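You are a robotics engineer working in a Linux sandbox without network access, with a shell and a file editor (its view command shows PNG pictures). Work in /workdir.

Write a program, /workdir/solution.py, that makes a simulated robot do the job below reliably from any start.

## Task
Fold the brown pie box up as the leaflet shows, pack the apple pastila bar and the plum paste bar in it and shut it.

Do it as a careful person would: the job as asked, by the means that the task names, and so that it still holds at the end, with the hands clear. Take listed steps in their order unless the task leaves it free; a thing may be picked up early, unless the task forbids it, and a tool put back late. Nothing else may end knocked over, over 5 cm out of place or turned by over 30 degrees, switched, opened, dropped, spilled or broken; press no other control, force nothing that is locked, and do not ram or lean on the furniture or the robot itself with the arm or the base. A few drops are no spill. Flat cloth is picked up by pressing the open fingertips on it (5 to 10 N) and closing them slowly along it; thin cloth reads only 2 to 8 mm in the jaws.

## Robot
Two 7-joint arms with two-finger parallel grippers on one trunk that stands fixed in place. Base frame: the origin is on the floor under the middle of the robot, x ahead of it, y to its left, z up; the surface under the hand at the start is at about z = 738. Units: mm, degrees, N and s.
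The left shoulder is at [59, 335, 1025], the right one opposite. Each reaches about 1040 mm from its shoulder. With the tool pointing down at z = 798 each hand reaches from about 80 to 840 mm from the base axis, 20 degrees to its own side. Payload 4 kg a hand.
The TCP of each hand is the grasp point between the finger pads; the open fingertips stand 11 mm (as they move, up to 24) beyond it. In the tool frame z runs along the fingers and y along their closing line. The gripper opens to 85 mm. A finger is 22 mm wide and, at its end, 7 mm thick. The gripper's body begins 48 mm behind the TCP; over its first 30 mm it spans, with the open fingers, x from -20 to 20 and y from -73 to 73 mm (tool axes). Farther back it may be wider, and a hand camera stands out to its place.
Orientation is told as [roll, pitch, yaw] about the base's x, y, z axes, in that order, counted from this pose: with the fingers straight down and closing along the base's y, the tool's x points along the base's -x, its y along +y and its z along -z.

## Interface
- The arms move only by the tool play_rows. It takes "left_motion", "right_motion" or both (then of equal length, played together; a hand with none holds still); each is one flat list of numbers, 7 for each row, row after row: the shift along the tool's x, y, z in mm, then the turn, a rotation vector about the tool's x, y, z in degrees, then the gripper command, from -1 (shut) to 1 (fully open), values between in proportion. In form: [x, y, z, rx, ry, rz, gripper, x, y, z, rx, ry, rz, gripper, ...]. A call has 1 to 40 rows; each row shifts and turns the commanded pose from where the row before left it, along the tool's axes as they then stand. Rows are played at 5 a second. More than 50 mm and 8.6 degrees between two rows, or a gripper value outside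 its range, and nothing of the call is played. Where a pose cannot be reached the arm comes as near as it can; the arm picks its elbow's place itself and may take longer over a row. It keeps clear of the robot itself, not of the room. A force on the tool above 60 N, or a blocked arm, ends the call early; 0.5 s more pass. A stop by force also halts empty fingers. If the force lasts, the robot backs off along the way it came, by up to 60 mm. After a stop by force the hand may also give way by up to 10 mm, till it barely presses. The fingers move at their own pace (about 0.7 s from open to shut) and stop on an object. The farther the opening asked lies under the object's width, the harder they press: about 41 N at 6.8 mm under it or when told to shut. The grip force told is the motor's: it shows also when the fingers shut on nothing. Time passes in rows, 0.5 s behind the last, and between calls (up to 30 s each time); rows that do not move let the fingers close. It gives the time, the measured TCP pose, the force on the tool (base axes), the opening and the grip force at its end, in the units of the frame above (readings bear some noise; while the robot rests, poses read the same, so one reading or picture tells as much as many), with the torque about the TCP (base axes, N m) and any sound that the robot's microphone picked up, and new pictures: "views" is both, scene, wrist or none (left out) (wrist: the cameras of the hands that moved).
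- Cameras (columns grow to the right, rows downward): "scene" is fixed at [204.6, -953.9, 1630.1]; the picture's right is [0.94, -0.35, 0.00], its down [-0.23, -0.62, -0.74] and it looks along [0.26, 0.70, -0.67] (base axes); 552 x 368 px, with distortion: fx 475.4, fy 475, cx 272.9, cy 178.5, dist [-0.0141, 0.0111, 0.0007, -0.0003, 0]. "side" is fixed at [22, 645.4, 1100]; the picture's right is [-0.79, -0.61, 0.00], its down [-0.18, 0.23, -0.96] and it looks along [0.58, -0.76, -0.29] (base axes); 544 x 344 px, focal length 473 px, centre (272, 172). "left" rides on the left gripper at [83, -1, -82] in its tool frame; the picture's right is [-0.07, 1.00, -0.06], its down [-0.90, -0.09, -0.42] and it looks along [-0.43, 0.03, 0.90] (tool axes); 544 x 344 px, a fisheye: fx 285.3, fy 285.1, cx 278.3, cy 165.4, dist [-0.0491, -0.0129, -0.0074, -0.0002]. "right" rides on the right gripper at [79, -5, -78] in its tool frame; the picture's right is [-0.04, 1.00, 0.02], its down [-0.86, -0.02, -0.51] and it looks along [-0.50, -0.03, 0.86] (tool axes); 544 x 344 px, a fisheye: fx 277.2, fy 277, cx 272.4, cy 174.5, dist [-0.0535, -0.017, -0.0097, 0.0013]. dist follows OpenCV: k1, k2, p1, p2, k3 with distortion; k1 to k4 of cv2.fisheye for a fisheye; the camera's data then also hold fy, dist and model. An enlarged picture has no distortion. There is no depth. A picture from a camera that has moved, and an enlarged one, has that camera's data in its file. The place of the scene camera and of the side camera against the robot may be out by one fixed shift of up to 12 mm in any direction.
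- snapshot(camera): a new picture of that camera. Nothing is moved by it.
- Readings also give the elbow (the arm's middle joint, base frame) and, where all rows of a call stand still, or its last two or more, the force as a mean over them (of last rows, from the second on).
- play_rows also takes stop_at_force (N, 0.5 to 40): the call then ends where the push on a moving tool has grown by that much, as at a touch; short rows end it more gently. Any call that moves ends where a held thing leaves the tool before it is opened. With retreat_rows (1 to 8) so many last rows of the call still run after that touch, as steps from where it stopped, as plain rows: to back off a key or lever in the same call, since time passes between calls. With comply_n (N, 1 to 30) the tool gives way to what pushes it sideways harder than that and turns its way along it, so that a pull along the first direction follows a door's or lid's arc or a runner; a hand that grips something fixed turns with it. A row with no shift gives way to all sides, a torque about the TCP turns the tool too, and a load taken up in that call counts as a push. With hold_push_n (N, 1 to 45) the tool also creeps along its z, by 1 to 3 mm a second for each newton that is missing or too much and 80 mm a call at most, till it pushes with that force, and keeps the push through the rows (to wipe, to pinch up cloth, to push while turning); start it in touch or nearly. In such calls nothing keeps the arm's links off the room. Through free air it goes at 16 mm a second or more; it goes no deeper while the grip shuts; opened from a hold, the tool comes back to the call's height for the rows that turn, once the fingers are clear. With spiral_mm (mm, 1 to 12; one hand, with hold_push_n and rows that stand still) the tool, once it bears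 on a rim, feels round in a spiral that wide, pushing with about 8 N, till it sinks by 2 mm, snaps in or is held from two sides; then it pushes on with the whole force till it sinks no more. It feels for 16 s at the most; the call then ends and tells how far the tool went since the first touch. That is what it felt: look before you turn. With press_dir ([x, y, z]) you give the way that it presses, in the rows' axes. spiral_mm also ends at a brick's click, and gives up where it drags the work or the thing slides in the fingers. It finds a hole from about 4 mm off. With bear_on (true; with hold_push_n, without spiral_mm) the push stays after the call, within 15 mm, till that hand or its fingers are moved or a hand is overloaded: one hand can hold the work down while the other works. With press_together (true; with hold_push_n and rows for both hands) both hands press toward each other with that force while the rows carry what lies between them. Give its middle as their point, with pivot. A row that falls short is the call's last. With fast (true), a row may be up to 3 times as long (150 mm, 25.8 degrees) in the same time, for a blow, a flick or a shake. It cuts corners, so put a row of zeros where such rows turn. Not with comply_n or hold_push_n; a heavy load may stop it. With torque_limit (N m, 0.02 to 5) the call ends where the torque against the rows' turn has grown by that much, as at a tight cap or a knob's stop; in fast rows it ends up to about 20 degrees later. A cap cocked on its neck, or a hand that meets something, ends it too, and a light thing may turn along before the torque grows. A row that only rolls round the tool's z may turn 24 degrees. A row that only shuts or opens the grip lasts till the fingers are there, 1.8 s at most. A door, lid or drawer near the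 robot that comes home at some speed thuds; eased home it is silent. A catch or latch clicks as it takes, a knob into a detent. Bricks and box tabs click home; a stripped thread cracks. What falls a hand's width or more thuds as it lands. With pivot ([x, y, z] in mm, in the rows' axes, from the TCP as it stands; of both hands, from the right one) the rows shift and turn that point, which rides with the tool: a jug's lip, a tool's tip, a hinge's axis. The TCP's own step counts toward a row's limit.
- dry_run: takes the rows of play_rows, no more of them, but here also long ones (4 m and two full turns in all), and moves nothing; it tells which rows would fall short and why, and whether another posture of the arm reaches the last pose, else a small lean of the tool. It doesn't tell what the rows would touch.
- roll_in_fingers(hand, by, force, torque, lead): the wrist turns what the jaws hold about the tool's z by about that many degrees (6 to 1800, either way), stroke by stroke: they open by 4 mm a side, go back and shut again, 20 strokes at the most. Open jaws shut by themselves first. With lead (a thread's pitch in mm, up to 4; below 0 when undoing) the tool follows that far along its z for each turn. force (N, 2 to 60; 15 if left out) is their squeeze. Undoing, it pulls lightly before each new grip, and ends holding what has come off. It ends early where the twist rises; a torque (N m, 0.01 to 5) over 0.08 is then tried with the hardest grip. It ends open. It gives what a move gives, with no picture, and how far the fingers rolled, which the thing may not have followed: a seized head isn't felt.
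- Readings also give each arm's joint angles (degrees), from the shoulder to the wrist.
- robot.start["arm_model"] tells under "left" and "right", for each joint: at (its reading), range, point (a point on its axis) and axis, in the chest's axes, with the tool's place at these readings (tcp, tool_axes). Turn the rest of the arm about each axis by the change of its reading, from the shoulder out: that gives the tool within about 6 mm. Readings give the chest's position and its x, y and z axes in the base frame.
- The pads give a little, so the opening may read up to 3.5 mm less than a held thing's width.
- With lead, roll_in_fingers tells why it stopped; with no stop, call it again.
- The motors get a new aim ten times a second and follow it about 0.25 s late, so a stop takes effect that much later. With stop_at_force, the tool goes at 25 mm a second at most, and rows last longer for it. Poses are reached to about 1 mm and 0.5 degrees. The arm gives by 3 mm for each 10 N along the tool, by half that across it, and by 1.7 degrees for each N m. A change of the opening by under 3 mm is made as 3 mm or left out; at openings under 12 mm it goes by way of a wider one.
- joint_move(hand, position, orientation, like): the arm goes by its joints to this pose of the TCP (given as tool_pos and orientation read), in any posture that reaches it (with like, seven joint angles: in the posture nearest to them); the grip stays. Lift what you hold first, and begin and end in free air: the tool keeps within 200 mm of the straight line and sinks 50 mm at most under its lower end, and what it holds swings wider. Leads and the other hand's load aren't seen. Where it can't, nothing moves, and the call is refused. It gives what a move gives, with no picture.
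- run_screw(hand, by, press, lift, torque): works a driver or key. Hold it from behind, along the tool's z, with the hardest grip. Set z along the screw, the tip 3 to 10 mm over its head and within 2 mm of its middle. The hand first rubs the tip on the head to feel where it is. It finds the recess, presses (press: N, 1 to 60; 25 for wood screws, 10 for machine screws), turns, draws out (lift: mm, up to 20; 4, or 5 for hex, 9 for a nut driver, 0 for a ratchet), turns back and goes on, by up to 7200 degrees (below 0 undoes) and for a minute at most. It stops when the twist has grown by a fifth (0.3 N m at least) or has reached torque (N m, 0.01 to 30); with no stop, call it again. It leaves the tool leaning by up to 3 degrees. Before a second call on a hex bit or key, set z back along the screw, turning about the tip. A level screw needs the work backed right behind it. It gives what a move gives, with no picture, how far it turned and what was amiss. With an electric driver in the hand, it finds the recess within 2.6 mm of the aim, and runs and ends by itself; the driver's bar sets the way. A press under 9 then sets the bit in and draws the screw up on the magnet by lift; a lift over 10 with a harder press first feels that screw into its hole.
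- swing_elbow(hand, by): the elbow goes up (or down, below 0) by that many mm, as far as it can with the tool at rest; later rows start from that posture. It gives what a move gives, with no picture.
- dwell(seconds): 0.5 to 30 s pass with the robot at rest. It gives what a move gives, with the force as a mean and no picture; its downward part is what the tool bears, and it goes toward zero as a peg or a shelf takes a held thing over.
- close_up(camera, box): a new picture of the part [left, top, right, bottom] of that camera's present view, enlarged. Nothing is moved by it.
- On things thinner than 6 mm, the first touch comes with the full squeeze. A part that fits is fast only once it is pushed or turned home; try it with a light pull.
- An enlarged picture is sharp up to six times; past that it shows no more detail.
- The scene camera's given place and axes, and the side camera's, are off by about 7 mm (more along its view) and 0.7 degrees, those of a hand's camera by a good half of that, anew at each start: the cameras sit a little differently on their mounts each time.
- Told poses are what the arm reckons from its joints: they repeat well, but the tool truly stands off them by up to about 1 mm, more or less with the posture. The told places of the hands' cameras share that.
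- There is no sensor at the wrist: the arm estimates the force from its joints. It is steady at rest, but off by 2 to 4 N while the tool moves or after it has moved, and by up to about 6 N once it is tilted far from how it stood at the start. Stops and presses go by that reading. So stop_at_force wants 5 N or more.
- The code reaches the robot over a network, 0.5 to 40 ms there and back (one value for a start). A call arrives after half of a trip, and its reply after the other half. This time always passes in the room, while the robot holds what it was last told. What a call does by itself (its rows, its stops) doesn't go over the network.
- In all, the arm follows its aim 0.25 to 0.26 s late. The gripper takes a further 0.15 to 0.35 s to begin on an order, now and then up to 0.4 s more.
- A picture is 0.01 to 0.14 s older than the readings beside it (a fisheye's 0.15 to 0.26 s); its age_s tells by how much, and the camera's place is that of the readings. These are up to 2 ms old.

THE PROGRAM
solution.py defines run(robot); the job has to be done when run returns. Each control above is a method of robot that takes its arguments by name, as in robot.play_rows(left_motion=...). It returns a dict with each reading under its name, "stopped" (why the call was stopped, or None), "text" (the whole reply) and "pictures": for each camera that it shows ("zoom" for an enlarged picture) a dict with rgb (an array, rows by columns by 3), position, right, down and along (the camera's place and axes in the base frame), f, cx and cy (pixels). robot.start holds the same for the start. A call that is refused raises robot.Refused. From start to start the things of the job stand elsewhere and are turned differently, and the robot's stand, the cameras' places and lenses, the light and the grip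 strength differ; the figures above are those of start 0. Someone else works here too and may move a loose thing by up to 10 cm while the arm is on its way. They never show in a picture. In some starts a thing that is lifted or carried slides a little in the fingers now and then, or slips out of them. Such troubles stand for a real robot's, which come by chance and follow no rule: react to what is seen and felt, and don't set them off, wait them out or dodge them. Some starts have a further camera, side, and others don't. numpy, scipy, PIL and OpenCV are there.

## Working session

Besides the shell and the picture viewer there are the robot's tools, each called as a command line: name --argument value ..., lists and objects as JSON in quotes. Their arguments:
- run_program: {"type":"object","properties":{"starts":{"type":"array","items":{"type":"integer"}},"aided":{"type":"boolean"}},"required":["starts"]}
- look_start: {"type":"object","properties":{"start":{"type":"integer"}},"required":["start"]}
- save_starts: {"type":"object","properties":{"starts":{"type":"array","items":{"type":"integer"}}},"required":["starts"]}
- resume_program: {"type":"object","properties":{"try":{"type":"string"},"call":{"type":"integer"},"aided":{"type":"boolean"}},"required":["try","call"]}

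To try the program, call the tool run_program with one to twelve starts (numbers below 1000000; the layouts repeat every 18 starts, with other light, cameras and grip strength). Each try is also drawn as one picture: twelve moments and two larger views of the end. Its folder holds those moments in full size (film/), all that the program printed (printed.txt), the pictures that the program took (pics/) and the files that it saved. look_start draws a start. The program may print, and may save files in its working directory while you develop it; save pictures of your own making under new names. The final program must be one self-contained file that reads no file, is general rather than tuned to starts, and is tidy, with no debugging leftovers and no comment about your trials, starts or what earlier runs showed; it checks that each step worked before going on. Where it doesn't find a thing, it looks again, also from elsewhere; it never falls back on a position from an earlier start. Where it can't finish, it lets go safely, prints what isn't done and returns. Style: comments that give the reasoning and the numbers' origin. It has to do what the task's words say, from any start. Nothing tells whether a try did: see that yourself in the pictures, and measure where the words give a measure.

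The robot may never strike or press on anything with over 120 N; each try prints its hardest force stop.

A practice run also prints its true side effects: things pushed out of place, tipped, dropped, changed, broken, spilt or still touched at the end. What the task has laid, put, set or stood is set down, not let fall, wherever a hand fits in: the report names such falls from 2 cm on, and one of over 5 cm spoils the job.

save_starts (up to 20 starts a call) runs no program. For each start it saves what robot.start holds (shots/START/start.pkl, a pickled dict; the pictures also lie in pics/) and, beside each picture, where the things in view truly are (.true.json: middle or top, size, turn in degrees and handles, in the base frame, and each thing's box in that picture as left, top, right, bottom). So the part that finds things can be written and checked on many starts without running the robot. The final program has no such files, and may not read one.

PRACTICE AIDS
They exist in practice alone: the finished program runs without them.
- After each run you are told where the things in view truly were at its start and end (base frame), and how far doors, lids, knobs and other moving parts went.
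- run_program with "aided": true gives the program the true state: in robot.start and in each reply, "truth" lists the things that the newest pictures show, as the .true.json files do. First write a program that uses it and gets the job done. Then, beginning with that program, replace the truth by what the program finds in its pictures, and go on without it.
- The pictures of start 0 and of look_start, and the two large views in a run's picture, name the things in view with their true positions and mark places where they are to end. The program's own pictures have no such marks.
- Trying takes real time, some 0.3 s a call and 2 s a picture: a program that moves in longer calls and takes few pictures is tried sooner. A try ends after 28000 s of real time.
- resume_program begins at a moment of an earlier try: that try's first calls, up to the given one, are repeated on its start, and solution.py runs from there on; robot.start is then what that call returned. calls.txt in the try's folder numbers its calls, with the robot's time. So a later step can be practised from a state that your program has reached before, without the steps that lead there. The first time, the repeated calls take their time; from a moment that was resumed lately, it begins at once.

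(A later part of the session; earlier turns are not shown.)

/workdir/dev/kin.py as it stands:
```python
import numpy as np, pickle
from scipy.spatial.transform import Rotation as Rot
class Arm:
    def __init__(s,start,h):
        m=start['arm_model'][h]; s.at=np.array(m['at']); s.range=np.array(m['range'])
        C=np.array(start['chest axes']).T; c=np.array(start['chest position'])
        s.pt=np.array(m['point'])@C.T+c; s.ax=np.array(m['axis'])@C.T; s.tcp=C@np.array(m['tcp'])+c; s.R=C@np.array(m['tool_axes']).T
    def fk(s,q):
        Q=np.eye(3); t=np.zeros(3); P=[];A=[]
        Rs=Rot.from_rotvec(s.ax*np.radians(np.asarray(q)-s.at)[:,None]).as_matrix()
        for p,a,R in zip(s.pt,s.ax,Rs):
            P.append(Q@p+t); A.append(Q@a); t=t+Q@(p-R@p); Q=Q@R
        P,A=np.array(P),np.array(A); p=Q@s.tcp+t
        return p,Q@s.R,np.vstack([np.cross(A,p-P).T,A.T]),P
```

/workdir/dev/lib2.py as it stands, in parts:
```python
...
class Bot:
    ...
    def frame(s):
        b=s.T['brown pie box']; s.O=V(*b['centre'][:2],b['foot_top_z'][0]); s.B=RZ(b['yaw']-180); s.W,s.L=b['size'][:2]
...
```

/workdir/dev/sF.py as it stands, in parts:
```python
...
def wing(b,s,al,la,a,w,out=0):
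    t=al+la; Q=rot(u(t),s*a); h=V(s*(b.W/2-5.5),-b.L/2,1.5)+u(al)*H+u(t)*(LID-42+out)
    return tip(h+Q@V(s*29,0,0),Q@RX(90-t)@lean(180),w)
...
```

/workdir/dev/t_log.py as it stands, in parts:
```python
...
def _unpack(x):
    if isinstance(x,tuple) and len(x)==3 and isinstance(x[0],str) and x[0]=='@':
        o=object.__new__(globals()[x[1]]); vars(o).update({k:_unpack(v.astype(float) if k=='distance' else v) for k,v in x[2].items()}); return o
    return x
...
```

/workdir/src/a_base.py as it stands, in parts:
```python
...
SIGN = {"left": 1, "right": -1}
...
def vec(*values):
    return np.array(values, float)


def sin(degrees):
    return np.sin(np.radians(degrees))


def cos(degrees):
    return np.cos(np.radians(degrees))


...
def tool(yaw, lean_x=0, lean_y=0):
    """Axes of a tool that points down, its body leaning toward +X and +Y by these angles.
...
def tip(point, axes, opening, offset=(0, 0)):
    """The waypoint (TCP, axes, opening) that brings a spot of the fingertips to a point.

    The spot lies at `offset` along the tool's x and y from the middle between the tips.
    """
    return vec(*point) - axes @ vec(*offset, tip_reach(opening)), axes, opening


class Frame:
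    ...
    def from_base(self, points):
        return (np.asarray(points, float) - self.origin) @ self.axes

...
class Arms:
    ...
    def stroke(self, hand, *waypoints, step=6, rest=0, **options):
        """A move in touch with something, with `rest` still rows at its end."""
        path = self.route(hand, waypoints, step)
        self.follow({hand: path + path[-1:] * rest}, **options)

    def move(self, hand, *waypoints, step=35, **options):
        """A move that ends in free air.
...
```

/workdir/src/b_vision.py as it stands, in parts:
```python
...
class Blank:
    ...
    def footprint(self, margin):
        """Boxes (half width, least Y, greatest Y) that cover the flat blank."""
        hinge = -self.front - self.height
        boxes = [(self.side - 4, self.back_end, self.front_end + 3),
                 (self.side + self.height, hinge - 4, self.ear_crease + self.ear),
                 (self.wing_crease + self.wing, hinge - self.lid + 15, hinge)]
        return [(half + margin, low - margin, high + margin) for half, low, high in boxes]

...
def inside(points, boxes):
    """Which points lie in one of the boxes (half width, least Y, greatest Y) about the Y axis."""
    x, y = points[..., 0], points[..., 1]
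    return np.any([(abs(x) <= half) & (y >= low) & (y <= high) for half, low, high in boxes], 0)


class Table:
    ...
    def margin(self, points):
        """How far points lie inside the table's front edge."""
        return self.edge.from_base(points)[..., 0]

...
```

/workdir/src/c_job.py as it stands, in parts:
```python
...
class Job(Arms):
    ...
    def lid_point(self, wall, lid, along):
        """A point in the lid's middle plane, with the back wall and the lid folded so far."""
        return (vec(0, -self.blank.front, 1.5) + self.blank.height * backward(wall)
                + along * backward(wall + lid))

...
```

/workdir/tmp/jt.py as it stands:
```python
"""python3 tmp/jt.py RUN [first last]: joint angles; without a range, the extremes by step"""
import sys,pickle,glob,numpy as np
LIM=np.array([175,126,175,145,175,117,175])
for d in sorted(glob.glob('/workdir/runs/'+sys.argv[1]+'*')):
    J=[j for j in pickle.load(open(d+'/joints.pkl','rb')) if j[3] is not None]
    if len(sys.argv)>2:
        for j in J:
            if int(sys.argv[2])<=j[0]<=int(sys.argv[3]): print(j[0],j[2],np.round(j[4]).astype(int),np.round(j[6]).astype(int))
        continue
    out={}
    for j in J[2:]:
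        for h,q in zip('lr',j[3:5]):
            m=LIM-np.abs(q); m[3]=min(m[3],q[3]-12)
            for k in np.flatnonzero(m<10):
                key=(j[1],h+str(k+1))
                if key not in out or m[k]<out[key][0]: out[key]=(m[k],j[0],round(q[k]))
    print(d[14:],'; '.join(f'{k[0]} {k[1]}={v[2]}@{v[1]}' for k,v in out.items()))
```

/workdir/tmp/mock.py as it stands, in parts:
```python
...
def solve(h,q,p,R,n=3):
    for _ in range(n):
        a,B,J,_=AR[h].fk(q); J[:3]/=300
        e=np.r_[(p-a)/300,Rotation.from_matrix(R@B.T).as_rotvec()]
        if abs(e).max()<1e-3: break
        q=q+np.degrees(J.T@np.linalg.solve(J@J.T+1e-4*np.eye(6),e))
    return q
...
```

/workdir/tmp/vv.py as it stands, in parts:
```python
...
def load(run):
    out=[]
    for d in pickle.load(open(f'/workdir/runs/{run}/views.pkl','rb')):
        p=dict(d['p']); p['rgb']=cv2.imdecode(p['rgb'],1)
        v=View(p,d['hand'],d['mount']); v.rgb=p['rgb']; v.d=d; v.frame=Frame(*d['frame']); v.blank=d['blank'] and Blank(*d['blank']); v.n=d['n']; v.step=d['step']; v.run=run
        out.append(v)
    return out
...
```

```bash
cd /workdir
cat > tmp/p_swing.py <<'EOF'
def swivel(h,q):
    P=AR[h].fk(q)[3]; S,E,W=P[1],P[3],P[5]; u=(W-S)/np.linalg.norm(W-S); up=vec(0,0,1)-u*u[2]; up/=np.linalg.norm(up)
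    out=np.cross(up,u)*SIGN[h]; return np.degrees(np.arctan2((E-S)@out,(E-S)@up)),E
def set_swivel(s,h,goal):
    q=s.q[h]
    for _ in range(400):
        a=swivel(h,q)[0]
        if abs(a-goal)<1: break
        n=np.linalg.svd(AR[h].fk(q)[2])[2][-1]
        d=swivel(h,q+.1*n)[0]-a
        q=solve(h,q+n*np.sign(d*(goal-a))*2,*s.aim[h])
    s.q[h]=q
def square_wing(self, side):
    crease = self.lid_point(0, 0, 78) + (side * self.blank.wing_crease, 0, 0)
    radius = self.blank.wing - 14
    def outer_finger(out, z, opening=26, lean=0):
        return tip(crease + (side * out, 0, z), tool(90, -side*lean), opening,
                   (0, -side * opening / 2))
    def on_wing(angle, opening=26, lean=0):
        give = np.interp(angle, (90, 118), (0, 10))
        return outer_finger(radius * cos(angle) - give, radius * sin(angle), opening, lean)
    out, z = radius * cos(56) - 2, radius * sin(56)
    L=[swivel('right',self.q['right'])[0]]
    self.move("right", outer_finger(out + 26, 115))
    L+=[swivel('right',self.q['right'])[0]]; z0=swivel('right',self.q['right'])[1][2]
    if side>0 and SW is not None: set_swivel(self,'right',SW)
    q1=self.q['right']; z1=swivel('right',self.q['right'])[1][2]
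    self.stroke("right", *[outer_finger(out + opening, z, opening)
                           for opening in (26, 22, 17, 12, 0)], step=15, rest=2)
    self.stroke("right", *[on_wing(90 + lean, 0, lean) for lean in np.linspace(0, LEAN, 5)], rest=4)
    self.stroke("right", on_wing(123, 20, LEAN), rest=4)
    L+=[swivel('right',self.q['right'])[0]]; q2=self.q['right']
    self.stroke("right", on_wing(135, 20, LEAN), on_wing(148, 20, .75*LEAN), on_wing(160),
                on_wing(182), rest=8)
    self.stroke("right", on_wing(150), on_wing(120), on_wing(90), outer_finger(13, radius),
                step=8)
    self.move("right", outer_finger(13, 115))
    L+=[swivel('right',self.q['right'])[0]]
    if side>0 and BACK is not None: set_swivel(self,'right',BACK)
    if V and side>0: print(np.round(self.frame.origin[:2]),round(self.frame.yaw),np.round(L),round(z1-z0),np.round(q1),np.round(q2))
Job.square_wing=square_wing
LEAN=28;SW=BACK=None;V=0
EOF
python3 tmp/mock.py square_wings square_wings 1 tmp/p_swing.py "V=1"; python3 tmp/mock.py square_wings shut 1 tmp/p_swing.py "V=1;SW=45"; ls runs | tail -12; python3 tmp/jt.py 102_start134 155 175
```

```text
[ 552. -117.] -11 [  7. -21.   1. -25.] 0 [ 16.  43.  31.  78. -22.  65. -83.] [  6.  36.   1. 128. -36. -13. -70.]
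[ 579. -127.] -7 [  7. -23.   5. -30.] 0 [ 15.  48.  32.  71. -25.  68. -79.] [ -2.  41.  -7. 121. -40. -13. -57.]
[603.  21.] -4 [  8. -26. -14. -27.] 0 [ 23.  57.  32.  49. -27.  80. -93.] [ 35.  45.  22. 108. -37.   5. -80.]
[ 472. -236.] -14 [20. -6. 10. -9.] 0 [ -9.  33.  12.  95.  -8.  53. -80.] [-31.  36. -14. 142. -12. -25. -71.]
[ 539. -204.] -12 [  4. -23.  14. -31.] 0 [  8.  44.  33.  80. -25.  64. -73.] [-24.  40. -20. 129. -40. -20. -48.]
[ 518. -211.] -14 [ -5. -29.  26.  36.] 0 [ 14.  43.  44.  87. -32.  63. -66.] [-37.  45. -37. 133. -50. -33. -37.]
[ 546. -128.] -14 [  2. -23.   5. -30.] 0 [ 17.  42.  36.  82. -26.  64. -80.] [ -1.  36.  -6. 130. -42. -17. -64.]
[ 542. -133.] -13 [  7. -21.   6. -27.] 0 [ 15.  42.  32.  84. -24.  61. -81.] [ -3.  39.  -8. 130. -37. -21. -67.]
[ 539. -127.] -13 [  6. -22.   5. -27.] 0 [ 16.  42.  33.  84. -24.  61. -81.] [ -0.  38.  -7. 132. -38. -20. -68.]
[ 536. -130.] -14 [  5. -22.   6. -27.] 0 [ 17.  40.  34.  86. -24.  61. -81.] [ -1.  37.  -8. 133. -38. -21. -68.]
[ 557. -128.] -8 [  6. -21.   6. -27.] 0 [ 14.  44.  31.  76. -23.  65. -79.] [ -4.  38.  -8. 126. -37. -15. -60.]
[ 564. -125.] -7 [  6. -22.   3. -27.] 0 [ 14.  46.  31.  71. -23.  69. -80.] [ -0.  37.  -3. 124. -38. -10. -60.]
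[ 554. -168.] -12 [  2. -24.   8. -33.] 0 [ 13.  44.  35.  77. -26.  66. -77.] [-10.  38. -11. 126. -44. -16. -54.]
[ 564. -146.] -10 [  8. -21.   5. -27.] 0 [ 11.  46.  30.  73. -23.  67. -80.] [ -5.  38.  -6. 125. -37. -13. -61.]
[ 542. -128.] -13 [  4. -23.   5. -29.] 0 [ 17.  42.  34.  83. -25.  63. -81.] [  0.  37.  -6. 131. -40. -19. -66.]
[ 507. -175.] -11 [ -2. -26.  20. -32.] 0 [ 17.  40.  40.  90. -29.  61. -70.] [-26.  41. -30. 136. -44. -30. -48.]
[ 541. -128.] -14 [  3. -22.   5. -28.] 0 [ 16.  41.  34.  85. -24.  62. -81.] [ -2.  36.  -7. 133. -39. -20. -67.]
[560. -37.] -16 [ 12. -19. -13. -18.] 0 [ 22.  42.  29.  79. -21.  64. -96.] [ 37.  38.  23. 126. -30.  -5. -96.]
18 tries
square_wings rS 18 neg 18 [(-82, 8), (-37, 15), (-32, 6), (-28, 0), (-27, 7), (-27, 13)]
square_wings r4 1 neg 0 [(2, 6)]
[ 536. -130.] -14 [  5. -22.  26.  34.] -52 [ -33.   51.  -58.   84.   45.   70. -135.] [ -22.   44.  -38.  132.  119.   37. -221.]
[ 557. -128.] -8 [  6. -21.  23.  26.] -47 [ -28.   54.  -55.   74.   44.   73. -125.] [ -22.   43.  -32.  125.  118.   28. -210.]
[ 564. -125.] -7 [  6. -22.  22.  33.] -46 [ -25.   56.  -55.   69.   44.   76. -124.] [ -20.   42.  -32.  123.  112.   26. -204.]
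[ 472. -236.] -14 [20. -6. 35. 28.] -71 [ -51.   49.  -62.   93.   46.   67. -125.] [ -54.   48.  -49.  141.  131.   40. -209.]
[ 539. -204.] -12 [  4. -23.  27.  32.] -49 [ -38.   54.  -57.   78.   45.   72. -123.] [ -37.   45.  -39.  128.  123.   30. -207.]
[ 518. -211.] -14 [ -5. -29.  30.  34.] -39 [ -42.   52.  -58.   84.   46.   69. -127.] [ -40.   47.  -42.  133.  127.   36. -213.]
[ 546. -128.] -14 [  2. -23.  25.  34.] -48 [ -32.   52.  -58.   80.   44.   72. -133.] [ -23.   42.  -37.  129.  116.   34. -216.]
[ 542. -133.] -13 [  7. -21.  26.  34.] -51 [ -32.   53.  -57.   82.   45.   70. -133.] [ -23.   46.  -36.  130.  121.   36. -220.]
[ 539. -127.] -13 [  6. -22.  26.  35.] -53 [ -32.   53.  -58.   82.   46.   70. -134.] [ -22.   45.  -38.  131.  119.   37. -219.]
[ 552. -117.] -11 [  7. -21.  23.  33.] -50 [ -28.   53.  -57.   76.   44.   74. -131.] [ -19.   42.  -34.  127.  113.   31. -212.]
[ 579. -127.] -7 [  7. -23.  22.  31.] -44 [ -24.   57.  -54.   69.   45.   75. -124.] [ -19.   46.  -31.  121.  116.   27. -207.]
[603.  21.] -4 [  8. -26.  19.  39.] -29 [  -3.   63.  -50.   46.   43.   84. -125.] [   4.   47.  -25.  106.   87.   27. -191.]
[ 554. -168.] -12 [  2. -24.  23.  29.] -44 [ -32.   54.  -56.   75.   44.   74. -127.] [ -26.   43.  -34.  125.  117.   29. -209.]
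[ 564. -146.] -10 [  8. -21.  23.  29.] -48 [ -29.   56.  -55.   71.   44.   75. -125.] [ -24.   43.  -33.  124.  116.   27. -208.]
[ 542. -128.] -13 [  4. -23.  24.  34.] -48 [ -31.   52.  -57.   81.   45.   71. -133.] [ -21.   43.  -36.  130.  118.   34. -219.]
[ 507. -175.] -11 [ -2. -26.  30.  33.] -46 [ -39.   50.  -59.   87.   45.   68. -129.] [ -35.   45.  -42.  136.  127.   37. -217.]
[ 541. -128.] -14 [  3. -22.  26.  35.] -53 [ -34.   52.  -59.   82.   45.   71. -134.] [ -25.   43.  -39.  132.  118.   36. -218.]
[560. -37.] -16 [ 12. -19.  23.  38.] -53 [ -21.   53.  -57.   77.   45.   73. -143.] [  -4.   42.  -34.  124.  101.   38. -219.]
18 tries
square_wings r7 18 neg 18 [(-47, 0), (-46, 11), (-46, 13), (-46, 14), (-46, 17), (-45, 16)]
raise_back r2 17 neg 1 [(-3, 17), (0, 0), (0, 11), (0, 14), (1, 13), (1, 16)]
raise_back lS 18 neg 17 [(-9, 6), (-9, 15), (-6, 1), (-6, 2), (-6, 8), (-6, 13)]
shut lS 12 neg 0 [(2, 6), (2, 15), (5, 1), (5, 4), (6, 2), (6, 8)]
shut r2 17 neg 1 [(-3, 17), (0, 0), (0, 14), (1, 11), (1, 13), (1, 16)]
square_wings r4 1 neg 0 [(3, 6)]
101_start126
101_start127
101_start128
101_start129
101_start130
101_start131
101_start132
101_start133
101_start134
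102_start131
102_start134
103_start134
155 crease_lid+37 [  8  40  26 113 -11  30   8] [ 331 -297 1345]
156 crease_lid+38 [-48  50  -7 100 -31  52  53] [ 271 -571 1298]
157 unpinch+3 [-48  50  -7 100 -32  52  53] [ 271 -571 1298]
158 crease_lid+41 [-50  45  -5  95 -28  63  50] [ 243 -561 1325]
159 square_wing+16 [ 14  44  46  87 -34  64 -66] [ 349 -264 1324]
160 square_wing+17 [ 12  50  40  94 -39  52 -60] [ 379 -270 1292]
161 square_wing+21 [-36  43 -36 131 -53 -30 -35] [ 288 -503 1334]
162 square_wing+22 [-37  45 -37 133 -49 -33 -38] [ 290 -513 1326]
163 square_wing+23 [ -34   47  -34  107 -138  -38   50] [ 312 -505 1313]
164 square_wing+25 [ -34   50  -38   95 -141  -49   56] [ 321 -515 1298]
165 square_wing+27 [ -37   43  -43   91 -148  -59   61] [ 282 -504 1337]
166 square_wing+16 [ -49   25  -50  124 -152  -43   56] [ 169 -465 1408]
167 square_wing+17 [ -35   36  -34  128 -136  -28   42] [ 255 -474 1369]
168 square_wing+21 [ -34   58  -40   89 -152  -74   62] [ 352 -531 1252]
169 square_wing+22 [ -33   59  -39   87 -152  -75   62] [ 358 -532 1243]
170 square_wing+23 [ -34   44  -34  115 -137  -35   46] [ 298 -498 1328]
171 square_wing+25 [ -36   37  -36  124 -137  -32   44] [ 260 -484 1362]
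172 square_wing+27 [ -46   28  -48  119 -151  -46   56] [ 188 -473 1399]
173 look_down+2 [ -63   27  -73  127 -126  -39  120] [ 134 -500 1403]
174 raise_back+4 [ -73  126 -157  102 -104 -116  175] [ 143 -661  778]
```

```bash
cd /workdir && python3 tmp/mock.py square_wings shut 1 tmp/p_swing.py "V=1;SW=-55"; for c in "SW=-55" "SW=-65" "SW=-55;LEAN=24" "SW=-55;LEAN=24;BACK=0" "SW=-55;LEAN=24;BACK=-20"; do echo "== $c"; python3 tmp/mock.py square_wings shut 3 tmp/p_swing.py "$c"; done
```

```text
[ 552. -117.] -11 [  7. -21. -45. -46.] -77 [ 32.  56.  70.  79. -52.  80. -63.] [  48.   53.   64.  129. -109.   38.   -8.]
[ 579. -127.] -7 [  7. -23. -42. -45.] -66 [ 28.  59.  67.  72. -53.  81. -63.] [  40.   54.   57.  123. -110.   37.   -3.]
[603.  21.] -4 [  8. -26. -42. -50.] -45 [ 32.  64.  63.  49. -53.  88. -83.] [ 55.  56.  55. 108. -88.  29. -40.]
[ 472. -236.] -14 [ 20.  -6. -46. -45.] -100 [ 23.  52.  75.  96. -53.  74. -42.] [  24.   53.   65.  144. -118.   55.   27.]
[ 539. -204.] -12 [  4. -23. -44. -46.] -75 [ 23.  57.  70.  81. -53.  79. -54.] [  31.   54.   61.  131. -114.   44.    9.]
[ 518. -211.] -14 [ -5. -29. -47. -46.] -69 [ 25.  55.  72.  87. -54.  77. -51.] [  32.   55.   63.  136. -117.   48.   13.]
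[ 546. -128.] -14 [  2. -23. -46. -45.] -74 [ 31.  55.  71.  83. -52.  79. -62.] [  46.   53.   64.  132. -112.   39.   -5.]
[ 542. -133.] -13 [  7. -21. -48. -46.] -81 [ 31.  56.  71.  85. -54.  77. -60.] [  45.   57.   64.  132. -116.   42.   -2.]
[ 539. -127.] -13 [  6. -22. -47. -45.] -78 [ 32.  56.  70.  85. -53.  77. -61.] [  47.   55.   64.  133. -115.   40.   -3.]
[ 536. -130.] -14 [  5. -22. -49. -46.] -82 [ 34.  55.  72.  87. -53.  77. -60.] [  49.   56.   66.  135. -115.   42.   -3.]
[ 557. -128.] -8 [  6. -21. -44. -46.] -74 [ 30.  57.  69.  77. -53.  80. -60.] [  42.   53.   61.  128. -111.   40.   -0.]
[ 564. -125.] -7 [  6. -22. -43. -47.] -70 [ 28.  58.  68.  72. -53.  82. -63.] [  43.   52.   60.  125. -107.   38.   -5.]
[ 554. -168.] -12 [  2. -24. -44. -46.] -70 [ 27.  56.  70.  78. -52.  80. -60.] [  39.   53.   61.  128. -110.   40.   -1.]
[ 564. -146.] -10 [  8. -21. -43. -46.] -73 [ 26.  58.  68.  74. -53.  81. -61.] [  39.   53.   60.  126. -110.   39.   -2.]
[ 542. -128.] -13 [  4. -23. -47. -45.] -77 [ 32.  56.  71.  84. -53.  78. -62.] [  48.   54.   64.  133. -113.   40.   -5.]
[ 507. -175.] -11 [ -2. -26. -48. -46.] -78 [ 31.  54.  73.  91. -53.  76. -51.] [  39.   55.   66.  138. -117.   49.   11.]
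[ 541. -128.] -14 [  3. -22. -47. -45.] -78 [ 31.  55.  71.  85. -53.  78. -60.] [  47.   53.   65.  135. -114.   41.   -2.]
[560. -37.] -16 [ 12. -19. -46. -47.] -77 [ 39.  56.  70.  80. -52.  79. -75.] [  62.   54.   64.  127. -101.   30.  -33.]
18 tries
raise_back r7 8 neg 1 [(-2, 17), (5, 0), (5, 6), (6, 11), (6, 16), (7, 12)]
raise_back lS 18 neg 17 [(-9, 6), (-9, 15), (-6, 1), (-6, 2), (-6, 8), (-6, 13)]
shut lS 12 neg 0 [(2, 6), (2, 15), (5, 1), (5, 4), (6, 2), (6, 8)]
shut r7 8 neg 1 [(-2, 17), (5, 0), (5, 6), (6, 11), (7, 12), (7, 14)]
square_wings r4 2 neg 0 [(0, 6), (6, 15)]
raise_back r6 1 neg 0 [(2, 6)]
shut r6 1 neg 0 [(3, 6)]
== SW=-55
54 tries
raise_back r7 21 neg 3 [(-11, 17), (-8, 17), (-2, 17), (0, 11), (2, 12), (4, 8)]
raise_back lS 54 neg 45 [(-15, 15), (-13, 13), (-12, 14), (-10, 5), (-9, 0), (-9, 1)]
shut lS 29 neg 1 [(-5, 15), (0, 6), (1, 1), (1, 13), (1, 14), (2, 6)]
shut r7 21 neg 3 [(-11, 17), (-8, 17), (-2, 17), (0, 11), (2, 12), (4, 8)]
raise_back r6 4 neg 1 [(-1, 6), (2, 6), (4, 6), (7, 1)]
shut r6 4 neg 0 [(0, 6), (3, 6), (4, 6), (7, 1)]
square_wings r3 1 neg 1 [(-68, 5)]
square_wings r5 1 neg 1 [(-93, 5)]
square_wings r6 1 neg 1 [(-14, 5)]
square_wings re 1 neg 1 [(-115, 5)]
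raise_back r3 1 neg 1 [(-38, 5)]
raise_back r5 1 neg 1 [(-69, 5)]
raise_back re 1 neg 1 [(-113, 5)]
shut r3 1 neg 1 [(-50, 5)]
shut r5 1 neg 1 [(-63, 5)]
shut re 1 neg 1 [(-109, 5)]
square_wings r4 7 neg 0 [(0, 6), (3, 6), (3, 6), (5, 8), (6, 15), (6, 15)]
raise_back r4 1 neg 0 [(6, 17)]
== SW=-65
54 tries
raise_back r7 33 neg 4 [(-12, 17), (-9, 17), (-3, 11), (-3, 17), (0, 12), (1, 8)]
raise_back lS 54 neg 45 [(-15, 15), (-13, 13), (-12, 14), (-10, 5), (-9, 0), (-9, 1)]
shut lS 29 neg 1 [(-5, 15), (0, 6), (1, 1), (1, 13), (1, 14), (2, 6)]
shut r7 33 neg 4 [(-12, 17), (-9, 17), (-3, 11), (-3, 17), (0, 12), (1, 8)]
square_wings r4 8 neg 0 [(0, 6), (2, 6), (3, 6), (5, 8), (5, 15), (6, 15)]
raise_back r6 13 neg 1 [(-2, 6), (1, 6), (2, 6), (3, 1), (5, 7), (6, 9)]
shut r6 12 neg 1 [(-2, 6), (2, 6), (2, 6), (3, 1), (5, 7), (6, 9)]
square_wings r3 1 neg 1 [(-79, 5)]
square_wings r5 1 neg 1 [(-101, 5)]
square_wings r6 1 neg 1 [(-14, 5)]
square_wings re 1 neg 1 [(-115, 5)]
raise_back r3 1 neg 1 [(-53, 5)]
raise_back r5 1 neg 1 [(-77, 5)]
raise_back re 1 neg 1 [(-114, 5)]
shut r3 1 neg 1 [(-67, 5)]
shut r5 1 neg 1 [(-75, 5)]
shut re 1 neg 1 [(-109, 5)]
raise_back r4 1 neg 0 [(6, 17)]
== SW=-55;LEAN=24
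54 tries
raise_back r7 27 neg 4 [(-12, 17), (-9, 17), (-2, 17), (-1, 11), (1, 12), (3, 8)]
raise_back lS 54 neg 45 [(-15, 15), (-13, 13), (-12, 14), (-10, 5), (-9, 0), (-9, 1)]
shut lS 29 neg 1 [(-5, 15), (0, 6), (1, 1), (1, 13), (1, 14), (2, 6)]
shut r7 26 neg 4 [(-12, 17), (-9, 17), (-2, 17), (-1, 11), (1, 12), (4, 0)]
raise_back r6 5 neg 1 [(-1, 6), (2, 6), (3, 6), (6, 1), (8, 15)]
shut r6 5 neg 1 [(-1, 6), (3, 6), (4, 6), (6, 1), (8, 15)]
square_wings r3 1 neg 1 [(-71, 5)]
square_wings r5 1 neg 1 [(-83, 5)]
square_wings r6 1 neg 1 [(-14, 5)]
square_wings re 1 neg 1 [(-112, 5)]
raise_back r3 1 neg 1 [(-42, 5)]
raise_back r5 1 neg 1 [(-71, 5)]
raise_back re 1 neg 1 [(-113, 5)]
shut r3 1 neg 1 [(-55, 5)]
shut r5 1 neg 1 [(-67, 5)]
shut re 1 neg 1 [(-109, 5)]
square_wings r4 3 neg 0 [(4, 6), (6, 6), (7, 6)]
raise_back r4 1 neg 0 [(6, 17)]
== SW=-55;LEAN=24;BACK=0
54 tries
raise_back lS 54 neg 45 [(-15, 15), (-13, 13), (-12, 14), (-10, 5), (-9, 0), (-9, 1)]
shut lS 29 neg 1 [(-5, 15), (0, 6), (1, 1), (1, 13), (1, 14), (2, 6)]
square_wings r3 1 neg 1 [(-65, 5)]
square_wings r5 1 neg 1 [(-83, 5)]
square_wings r6 1 neg 1 [(-14, 5)]
square_wings re 1 neg 1 [(-111, 5)]
raise_back r5 1 neg 1 [(-11, 5)]
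raise_back re 1 neg 1 [(-112, 5)]
shut r5 1 neg 0 [(1, 5)]
shut re 1 neg 1 [(-107, 5)]
square_wings r4 3 neg 0 [(4, 6), (6, 6), (7, 6)]
raise_back rS 1 neg 0 [(6, 17)]
shut rS 1 neg 0 [(5, 17)]
== SW=-55;LEAN=24;BACK=-20
54 tries
raise_back lS 54 neg 45 [(-15, 15), (-13, 13), (-12, 14), (-10, 5), (-9, 0), (-9, 1)]
shut lS 29 neg 1 [(-5, 15), (0, 6), (1, 1), (1, 13), (1, 14), (2, 6)]
square_wings r3 1 neg 1 [(-65, 5)]
square_wings r5 1 neg 1 [(-83, 5)]
square_wings r6 1 neg 1 [(-14, 5)]
square_wings re 1 neg 1 [(-112, 5)]
raise_back r3 1 neg 1 [(-4, 5)]
raise_back r5 1 neg 1 [(-36, 5)]
raise_back re 1 neg 1 [(-112, 5)]
shut r3 1 neg 1 [(-2, 5)]
shut r5 1 neg 1 [(-19, 5)]
shut re 1 neg 1 [(-108, 5)]
square_wings r4 3 neg 0 [(4, 6), (6, 6), (7, 6)]
raise_back r6 2 neg 0 [(5, 6), (7, 6)]
shut r6 2 neg 0 [(5, 6), (8, 6)]
raise_back r4 1 neg 0 [(7, 17)]
raise_back r7 2 neg 2 [(-7, 17), (-3, 17)]
shut r7 2 neg 2 [(-7, 17), (-2, 17)]
```

```bash
cd /workdir && grep -n "class Table" src/b_vision.py && sed -n '/^def rim_spots/,/^class Bar/p' src/b_vision.py | head -130; cat tmp/goal.py
```

```text
357:class Table:
def rim_spots(boxes, room, margin):
    """Spots every 25 mm or so along the rims of boxes, for Table.best_place."""
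    rims = [(0, *ends, 0) for half, low, high in boxes
            for ends in ((0, high, half, high), (half, high, half, low), (half, low, 0, low))]
    points = np.r_[Lines(mirrored(rims), spacing=25).points[:, :2],
                   [line[1:3] for line in mirrored(rims)]]
    hidden = inside(points, [(half - 1, low + 1, high - 1) for half, low, high in boxes])
    return [(*point, room, margin) for point in points[~hidden]]

import pickle,sys,glob
src=''.join(open(f).read() for f in sorted(glob.glob('src/*.py'))+['dev/t_log.py'])
exec(src)
seen={}
for f in sorted(glob.glob('runs/*/states.pkl')):
    if int(f[5:8])<58: continue
    s=pickle.load(open(f,'rb'))
    if 'place_blank' in s: seen[int(f.split('start')[1].split('/')[0])%18]=s['place_blank'][1]
class Done(Exception): pass
class J(Job):
    def __init__(s,st): vars(s).update({k:_unpack(v) for k,v in st.items()})
    def locate(s,*a):
        L=sys._getframe(1).f_locals; g=L['goal']; P=g.to_base(np.array(L['spots'],float)[:,:3]*(1,1,0))
        print(g.origin[:2].round(),g.yaw,[round(np.linalg.norm(g.to_base(w[1:])-SHOULDER[w[0]])) for w in L['wrists']],'clear',round(s.table.clearance(P).min()),'edge',round(s.table.margin(P).min()),s.table.margin(P)[-4:].round(),s.table.clearance(P)[-4:].round()); raise Done
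for k,st in sorted(seen.items()):
    if sys.argv[1:] and str(k) not in sys.argv[1:]: continue
    print(k,end=' ')
    try: J(st).place_blank()
    except Done: pass
```

```bash
cd /workdir && sed -n 355,446p src/b_vision.py; python3 tmp/goal.py
```

```text
class Table:
    """How far each spot of the table is from its edge and from everything but the blank."""

    def __init__(self, views, frame, blank):
        self.plan = Plan(frame.origin, (450, 600), frame.origin[2], 2)
        spots = frame.from_base(self.plan.points)
        own = inside(spots, blank.footprint(4))
        around = inside(spots, blank.footprint(30)) & ~own
        # Fingers and shadows move from view to view, so a spot has to look plain in one only.
        plain = own.copy()
        for view in views:
            image = view.colours(self.plan.points)
            usual = np.nanmedian(image[around], 0)
            # The median wipes out the planks' seams and keeps the outlines of things.
            image = cv2.medianBlur(np.nan_to_num(image), 5)
            smooth = cv2.GaussianBlur(image * LAB_WEIGHT, (0, 0), 1)
            slope = np.sqrt(sum(np.gradient(smooth, axis=k) ** 2 for k in (0, 1)).sum(2))
            plain |= (ndimage.binary_erosion(slope < 0.9, iterations=2)
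                      & (image[..., 0] > 0.55 * usual[0])
                      & (np.linalg.norm(image[..., 1:] - usual[1:], axis=2) < 14))
        plain |= ndimage.binary_closing(plain, iterations=3) & inside(spots, blank.footprint(10))
        specks, _ = ndimage.label(~plain)
        plain |= np.bincount(specks.ravel())[specks] < 150  # knots and screws, under 6 cm2
        # Narrow gaps in an outline must not join the table to what lies beyond it.
        regions, _ = ndimage.label(ndimage.distance_transform_edt(plain) > 27)
        core = regions == regions[tuple(self.plan.cells(frame.origin).astype(int))]
        free = ndimage.distance_transform_edt(~core) <= 30
        self.edge = self._front_edge(free, frame.origin)
        things = ~free & (self.margin(self.plan.points) > 25)
        self.distance = self.plan.cell * (ndimage.distance_transform_edt(~things)
                                          - ndimage.distance_transform_edt(things))

    def _front_edge(self, free, middle):
        """The straight line on the robot's side along which the free surface mostly ends."""
        ends = self.plan.points[1:][free[1:] & ~free[:-1]]
        lines = []
        for yaw in np.arange(-35, 35.1, 0.5):
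            frame = Frame(*middle, yaw)
            offsets = frame.from_base(ends)[:, 0]
            counts = np.convolve(np.histogram(offsets, np.arange(-440, -20))[0], np.ones(7), "same")
            lines.append((counts.max(), frame.moved(counts.argmax() - 440)))
        return max(lines, key=lambda line: line[0])[1]

    def margin(self, points):
        """How far points lie inside the table's front edge."""
        return self.edge.from_base(points)[..., 0]

    def clearance(self, points):
        """How far points lie from the other things on the table."""
        return ndimage.map_coordinates(self.distance, np.moveaxis(self.plan.cells(points), -1, 0),
                                       order=1, mode="nearest")

    def best_place(self, frame, spots, wrists, ideal):
        """The frame near `ideal` that leaves room on the table and keeps the wrists in reach.

        A spot is (X, Y, the room it wants around it, the room it wants to the table's edge);
        a wrist is (hand, X, Y, Z).
        """
        shifts = np.mgrid[-200:201:5, -300:301:5, :1].reshape(3, -1).T
        origins = (frame.origin + shifts)[:, None]
        spots = np.array(spots, float)
        places = []
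        for yaw in range(-40, 21, 2):
            points = origins + (spots[:, :3] * (1, 1, 0)) @ about_z(yaw).T
            lack = [spots[:, 2] - self.clearance(points), spots[:, 3] - self.margin(points)]
            for hand, *wrist in wrists:
                # The elbow's range lets the wrist stand 245 to 733 mm from the shoulder.
                span = np.linalg.norm(origins + about_z(yaw) @ wrist - SHOULDER[hand], axis=2)
                lack += [(span - 695) / 2, (span - 720) * 4, (275 - span) / 2, (255 - span) * 4]
            cost = (sum(np.maximum(part.max(1), 0) ** 2 for part in lack)
                    + ((origins[:, 0, :2] - ideal[:2]) ** 2).sum(1) / 20 ** 2
                    + ((yaw - ideal[2]) / 4) ** 2)
            places.append((cost.min(), Frame(*origins[cost.argmin(), 0], yaw)))
        return min(places, key=lambda place: place[0])[1]

    def way(self, start, goal, spots):
        """Frames from start to goal, turning early, evenly or late: whichever has most room."""
        shift, yaw = goal.origin - start.origin, goal.yaw - start.yaw
        parts = steps(0, 1, 2 + int(np.linalg.norm(shift) / 5 + abs(yaw) / 1.5))
        early, evenly, late = (0, 0.6), (0, 1), (0.4, 1)
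        ways = [[Frame(*(start.origin + shift * np.interp(k, shifting, (0, 1))),
                       start.yaw + yaw * np.interp(k, turning, (0, 1))) for k in parts]
                for shifting, turning in ((evenly, evenly), (early, late), (late, early))]
        points = np.array(spots, float)[:, :3] * (1, 1, 0)
        return min(ways, key=lambda way: sum(
            max(0, 15 - self.clearance(frame.to_base(points)).min()) ** 2 for frame in way))


def rim_spots(boxes, room, margin):
    """Spots every 25 mm or so along the rims of boxes, for Table.best_place."""
0 [ 541. -211.] -12.0 [674, 634, 369, 636, 618] clear 15 edge 18 [109. 106.  38.  18.] [ 71. 229. 280. 196.]
1 [ 571. -234.] -10.0 [696, 661, 391, 669, 643] clear 102 edge 7 [107.  47.  12.   7.] [140. 223. 364. 259.]
2 [ 563. -217.] -10.0 [694, 669, 377, 660, 630] clear 57 edge -19 [ 82.  61.  -4. -19.] [118. 133. 329. 256.]
3 [ 548. -185.] -18.0 [695, 645, 389, 629, 652] clear 11 edge -25 [ 72.  69.  -4. -25.] [101. 210. 261. 210.]
4 [ 580. -238.] -8.0 [696, 668, 397, 681, 643] clear 22 edge 0 [96. 46.  6. -0.] [ 78. 227. 278. 198.]
5 [ 578. -147.] 20.0 [710, 721, 401, 624, 463] clear 5 edge -45 [193. -45.  17.  56.] [ 25. 377. 234. 128.]
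6 [ 448. -277.] -26.0 [583, 532, 272, 633, 644] clear 7 edge -5 [ 83. 134.  32.  -5.] [166.  28. 296. 299.]
7 [ 549. -253.] -18.0 [682, 641, 360, 674, 676] clear 13 edge -9 [99. 54.  2. -9.] [191.  50. 311. 320.]
8 [ 508. -268.] -10.0 [629, 607, 310, 659, 601] clear 13 edge 39 [158.  60.  39.  43.] [ 96. 116. 316. 215.]
9 [ 544. -215.] -12.0 [683, 645, 366, 646, 627] clear 39 edge -12 [ 88.  65.   3. -12.] [168. 126. 359. 293.]
10 [ 551. -212.] -12.0 [692, 659, 365, 644, 626] clear 19 edge -25 [ 78.  80.  -1. -25.] [151.  76. 335. 293.]
11 [ 520. -209.] -10.0 [656, 626, 339, 624, 586] clear 13 edge 40 [156.  67.  40.  41.] [121. 187. 330. 248.]
12 [ 542. -208.] -12.0 [687, 645, 366, 632, 618] clear 20 edge -2 [ 95. 106.  25.  -2.] [149.  89. 363. 281.]
13 [ 540. -173.] -10.0 [692, 645, 375, 604, 592] clear 12 edge 44 [151.  88.  49.  44.] [ 20.  71. 248. 132.]
14 [ 519. -206.] -12.0 [658, 623, 340, 619, 595] clear 12 edge 57 [168. 108.  64.  57.] [ 68. 137. 288. 195.]
15 [ 504. -233.] -12.0 [632, 596, 327, 630, 594] clear 19 edge 56 [160.  83.  56.  56.] [ 92. 130. 279. 209.]
16 [ 540. -208.] -12.0 [680, 642, 362, 630, 614] clear 12 edge 24 [130.  84.  35.  24.] [ 28. 119. 240. 102.]
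17 [ 522. -149.] -10.0 [686, 644, 366, 581, 569] clear 11 edge -27 [ 77.  68.  -6. -27.] [ 93. 185. 286. 234.]
```

```bash
cd /workdir && cat > tmp/tab.py <<'EOF'
import pickle,sys,glob
src=''.join(open(f).read() for f in sorted(glob.glob('src/*.py'))+['dev/t_log.py'])
exec(src)
ims=[]
for f in sorted(glob.glob('runs/*/states.pkl')):
    if int(f[5:8])<58 or int(f.split('start')[1].split('/')[0])%18!=int(sys.argv[1]): continue
    s=pickle.load(open(f,'rb'))
    if 'place_blank' not in s: continue
    st={k:_unpack(v) for k,v in s['place_blank'][1].items()}; T=st['table']
    print(f,T.edge.origin,T.edge.yaw,st['frame'].origin,st['frame'].yaw)
    im=np.zeros(T.distance.shape+(3,),np.uint8); im[T.distance>0]=200; im[T.margin(T.plan.points)<0]=(0,0,160)
    im[inside(st['frame'].from_base(T.plan.points),st['blank'].footprint(0))]=(60,120,180)
    ims.append(im)
cv2.imwrite('tmp/m.png',np.hstack(ims[-2:]))
EOF
python3 tmp/tab.py 5; ls runs/102_start131 runs/102_start131/pics | head -30
```

```text
runs/068_start41/states.pkl [439.93650882  -7.68876364 739.06368483] 6.0 [588.12027123   7.88597738 739.06368483] 48.81147105629065
runs/102_start131:
calls.txt
film
film.png
joints.pkl
log.txt
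pics
printed.txt
solution.py
states.pkl
views.pkl

runs/102_start131/pics:
000_left.json
000_left.png
000_right.json
000_right.png
000_scene.json
000_scene.png
000_side.json
000_side.png
005_right.json
005_right.png
006_right.json
006_right.png
008_right.json
008_right.png
010_right.json
010_right.png
013_left.jsonTraceback (most recent call last):
  File "/workdir/tmp/tab.py", line 11, in <module>
    im=np.zeros(T.distance.shape+(3,),np.uint8); im[T.distance>0]=200; im[T.margin(T.plan.points)<0]=(0,0,160)
                                                                                   ^^^^^^^^^^^^^
AttributeError: 'Plan' object has no attribute 'points'
```

View /workdir/runs/102_start131/film.png

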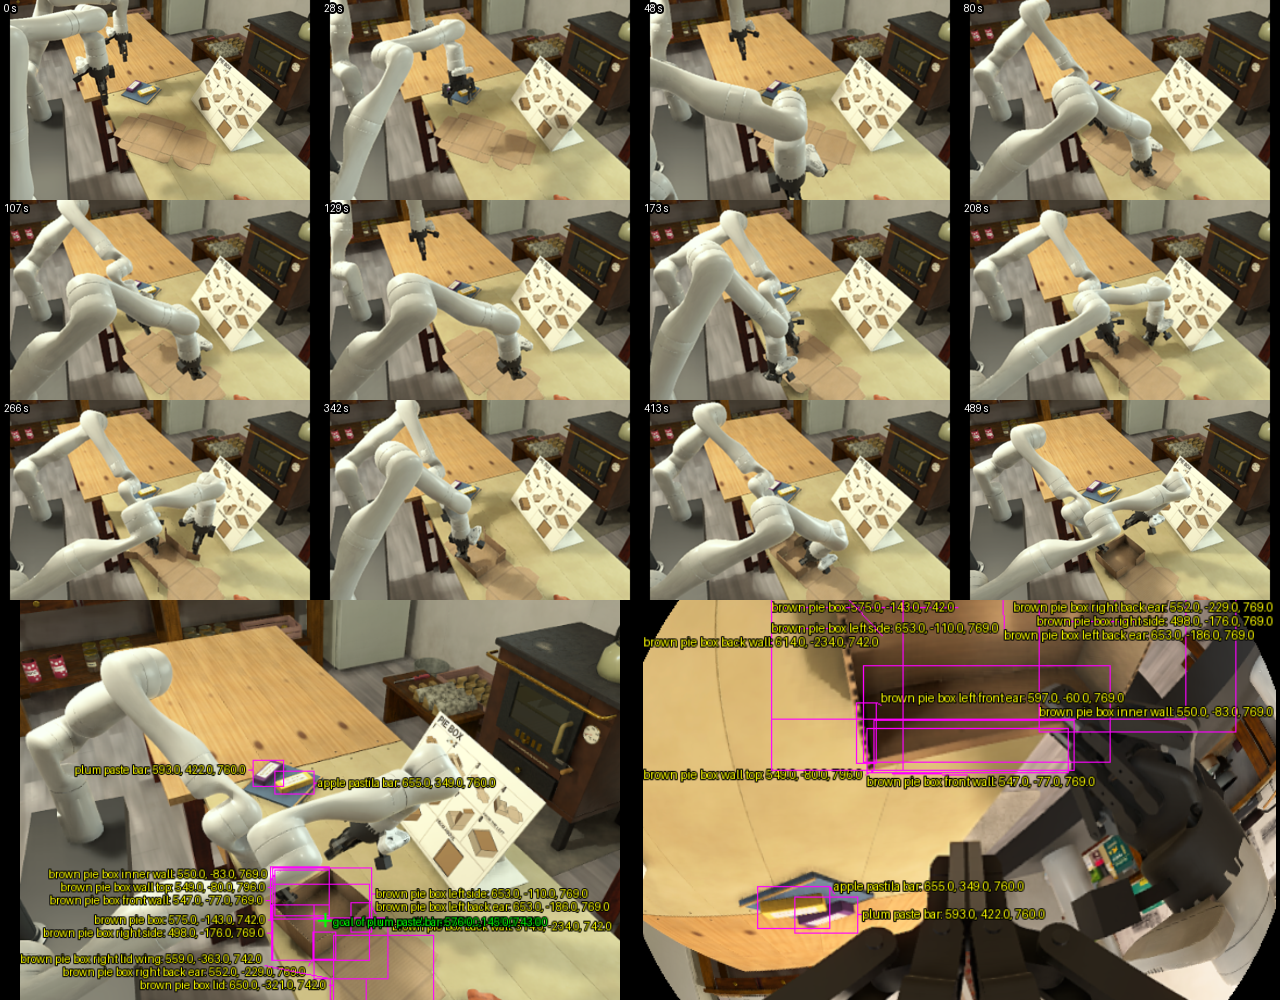

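```bash
cd /workdir && cat dev/t_log.py; sed -i 's/im\[T.margin(T.plan.points)<0\]/PL=Plan(st["frame"].origin,(450,600),st["frame"].origin[2],2); im[T.margin(PL.points)<0]/; s/from_base(T.plan.points)/from_base(PL.points)/' tmp/tab.py; python3 tmp/tab.py 5
```

```text
# ---- development wrapper: logs the truth, hides it from the job
import pickle,sys,zlib,base64,time,traceback
JOINTS=[]; FROM=None; UNTIL=None; STATE=None
_SH={'right side':'ns','left side':'fs','right front ear':'nfe','left front ear':'ffe','right back ear':'nbe','left back ear':'fbe','front wall':'fw','wall top':'wt','inner wall':'iw','back wall':'bw','lid':'lid','right lid wing':'nw','left lid wing':'fwg','lid flap':'flap'}
_f=lambda v:'['+' '.join(f'{x:.0f}' for x in v)+']'
def LOG(*a):
    with open('log.txt','a') as f: print(*a,file=f)
class Spy:
    def __init__(s,r):
        s.r=r; s.Refused=r.Refused; s.T={}; s.n=0; s.shown={}; s.pos={}; s.job=None; s.start=s.note(r.start); s.peak=0
    def note(s,r):
        r=dict(r)
        for t in r.pop('truth',None) or []: s.T[t['name']]=t
        return r
    def angles(s): return {v:s.T['brown pie box '+k]['now'] for k,v in _SH.items() if 'brown pie box '+k in s.T}
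    def __getattr__(s,name):
        def call(**kw):
            r=s.note(getattr(s.r,name)(**kw)); s.n+=1; j=s.job; fr=sys._getframe(1)
            while fr.f_code.co_name in('play','follow','stroke','move','jaws','look','view_from','both','tip_tray'): fr=fr.f_back
            o=f"{s.n} {fr.f_code.co_name}+{fr.f_lineno-fr.f_code.co_firstlineno}"; old=j.reply; j.reply=r
            for h in HANDS:
                if h+'_motion' in kw: o+=f" | {h[0]} p{_f(j.tip_at(h))} e{_f(j.measured(h)[0]-j.commanded(h)[0])} F{_f(j.force(h))} g{j.width(h):.1f}/{j.grip(h):.0f}"
            j.reply=old; o+=' |'; JOINTS.append((s.n,getattr(s,'step',''),o.split()[1],*[r.get(h+'_joint angles') for h in HANDS],*[r.get(h+'_elbow') for h in HANDS]))
            for k,a in s.angles().items():
                if abs(a-s.shown.get(k,0))>1.5: o+=f' {k}={a:.0f}'; s.shown[k]=a
            for k,t in s.T.items():
                if k.startswith('brown pie box '): continue
                p=np.r_[j.frame.from_base(t['centre']),(t.get('yaw',0)-j.frame.yaw+90)%180-90,t.get('tilt',0)]; key=p if k[0]=='b' else np.r_[t['centre'],t.get('yaw',0)]
                if k in s.pos and abs(key-s.pos[k]).max()>1.6: o+=f' {k[:5]}{_f(p)}'; s.pos[k]=key
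                s.pos.setdefault(k,key)
            extra=[l[:110] for l in r['text'].split('\n') if l and not l.startswith(('clock','left_','right_','chest','right joints','left joints','stops so far')) and 'as much as was asked' not in l]
            LOG(o,*extra); return r
        return call
_fit=fit
def fit(*a,**k):
    r=_fit(*a,**k); LOG('   fit',np.round(r[0].origin,1),round(r[0].yaw,1),np.round(r[1],1),round(r[2],2)); return r
_look=Job.view_from; VIEWS=[]
def view_from(self,*a,**k):
    v=_look(self,*a,**k); p=dict(self.reply['pictures'][v.hand]); p['rgb']=cv2.imencode('.png',p['rgb'])[1]
    VIEWS.append(dict(p=p,hand=v.hand,n=self.robot.n,step=self.robot.step,mount=v.mount,frame=(*self.frame.origin,self.frame.yaw),T=dict(self.robot.T),blank=self.blank and (2*self.blank.side,2*self.blank.front,self.blank.height))); return v
Job.view_from=view_from
def _pack(x):
    if isinstance(x,(Frame,Blank,Table,Plan)): return ('@',type(x).__name__,{k:_pack(v.astype(np.int16) if k=='distance' else v) for k,v in vars(x).items() if k!='points'})
    return x
def _unpack(x):
    if isinstance(x,tuple) and len(x)==3 and isinstance(x[0],str) and x[0]=='@':
        o=object.__new__(globals()[x[1]]); vars(o).update({k:_unpack(v.astype(float) if k=='distance' else v) for k,v in x[2].items()}); return o
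    return x
def run(robot):
    spy=Spy(robot); job=spy.job=Job(spy); states={}; names=[s.__name__ for s,_ in STEPS]; shown={}; out=[]
    if STATE:
        spy.n,st=pickle.loads(zlib.decompress(base64.b64decode(STATE))); vars(job).update({k:_unpack(v) for k,v in st.items()})
    try:
        for name in names[names.index(FROM or names[0]):names.index(UNTIL or names[-1])+1]:
            states[name]=(spy.n,pickle.loads(pickle.dumps({k:_pack(v) for k,v in vars(job).items() if k not in('robot','reply')}))); spy.step=name
            LOG('==',name); getattr(job,name)()
            if name=='survey': out.append(f'WLH{_f([2*job.blank.side,2*job.blank.front,job.blank.height])}')
            if name in('place_blank','place_tray'): out.append('@'+_f([*job.frame.origin[:2],job.frame.yaw]))
            ch={k:a for k,a in spy.angles().items() if abs(a-shown.get(k,0))>3}; shown.update(ch)
            if ch: out.append(' '.join(f'{k}{a:.0f}' for k,a in ch.items()))
        out.append('DONE')
    except (Unfinished,robot.Refused) as e: out.append(f'FAILED {name} call {spy.n}: {e}')
    except Exception: out.append(traceback.format_exc()[-700:])
    print('; '.join(out)); pickle.dump(JOINTS,open('joints.pkl','wb')); pickle.dump(states,open('states.pkl','wb')); pickle.dump(VIEWS,open('views.pkl','wb'))
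_gap=Job.lid_gap
def lid_gap(self):
    g=_gap(self); LOG('   gap',g); print('gap',round(g,1),end='; '); return g
Job.lid_gap=lid_gap
DROPS={}
_lay=Job.lay_bar
def lay_bar(self,bar,lean,opening,y):
    d=DROPS.get(self.robot.step)
    if not d: return _lay(self,bar,lean,opening,y)
    dy,z=d.pop(0); z=z or self.blank.height+14; s,ax,_=self.commanded('left')
    w=self.astride(self.frame.moved(y=self.blank.front+dy,z=z+bar.height),(lean,0),-14,opening)
    self.move('left',(vec(*s[:2],w[0][2]),ax,opening),w,step=20); self.jaws('left',bar.width+4); LOG('DROP',dy,z); return False
Job.lay_bar=lay_bar
runs/068_start41/states.pkl [439.93650882  -7.68876364 739.06368483] 6.0 [588.12027123   7.88597738 739.06368483] 48.81147105629065
runs/102_start131/states.pkl [439.77418272  -9.28650589 739.86383248] 6.5 [587.81638922   7.58077296 739.86383248] 48.99954889715189
```

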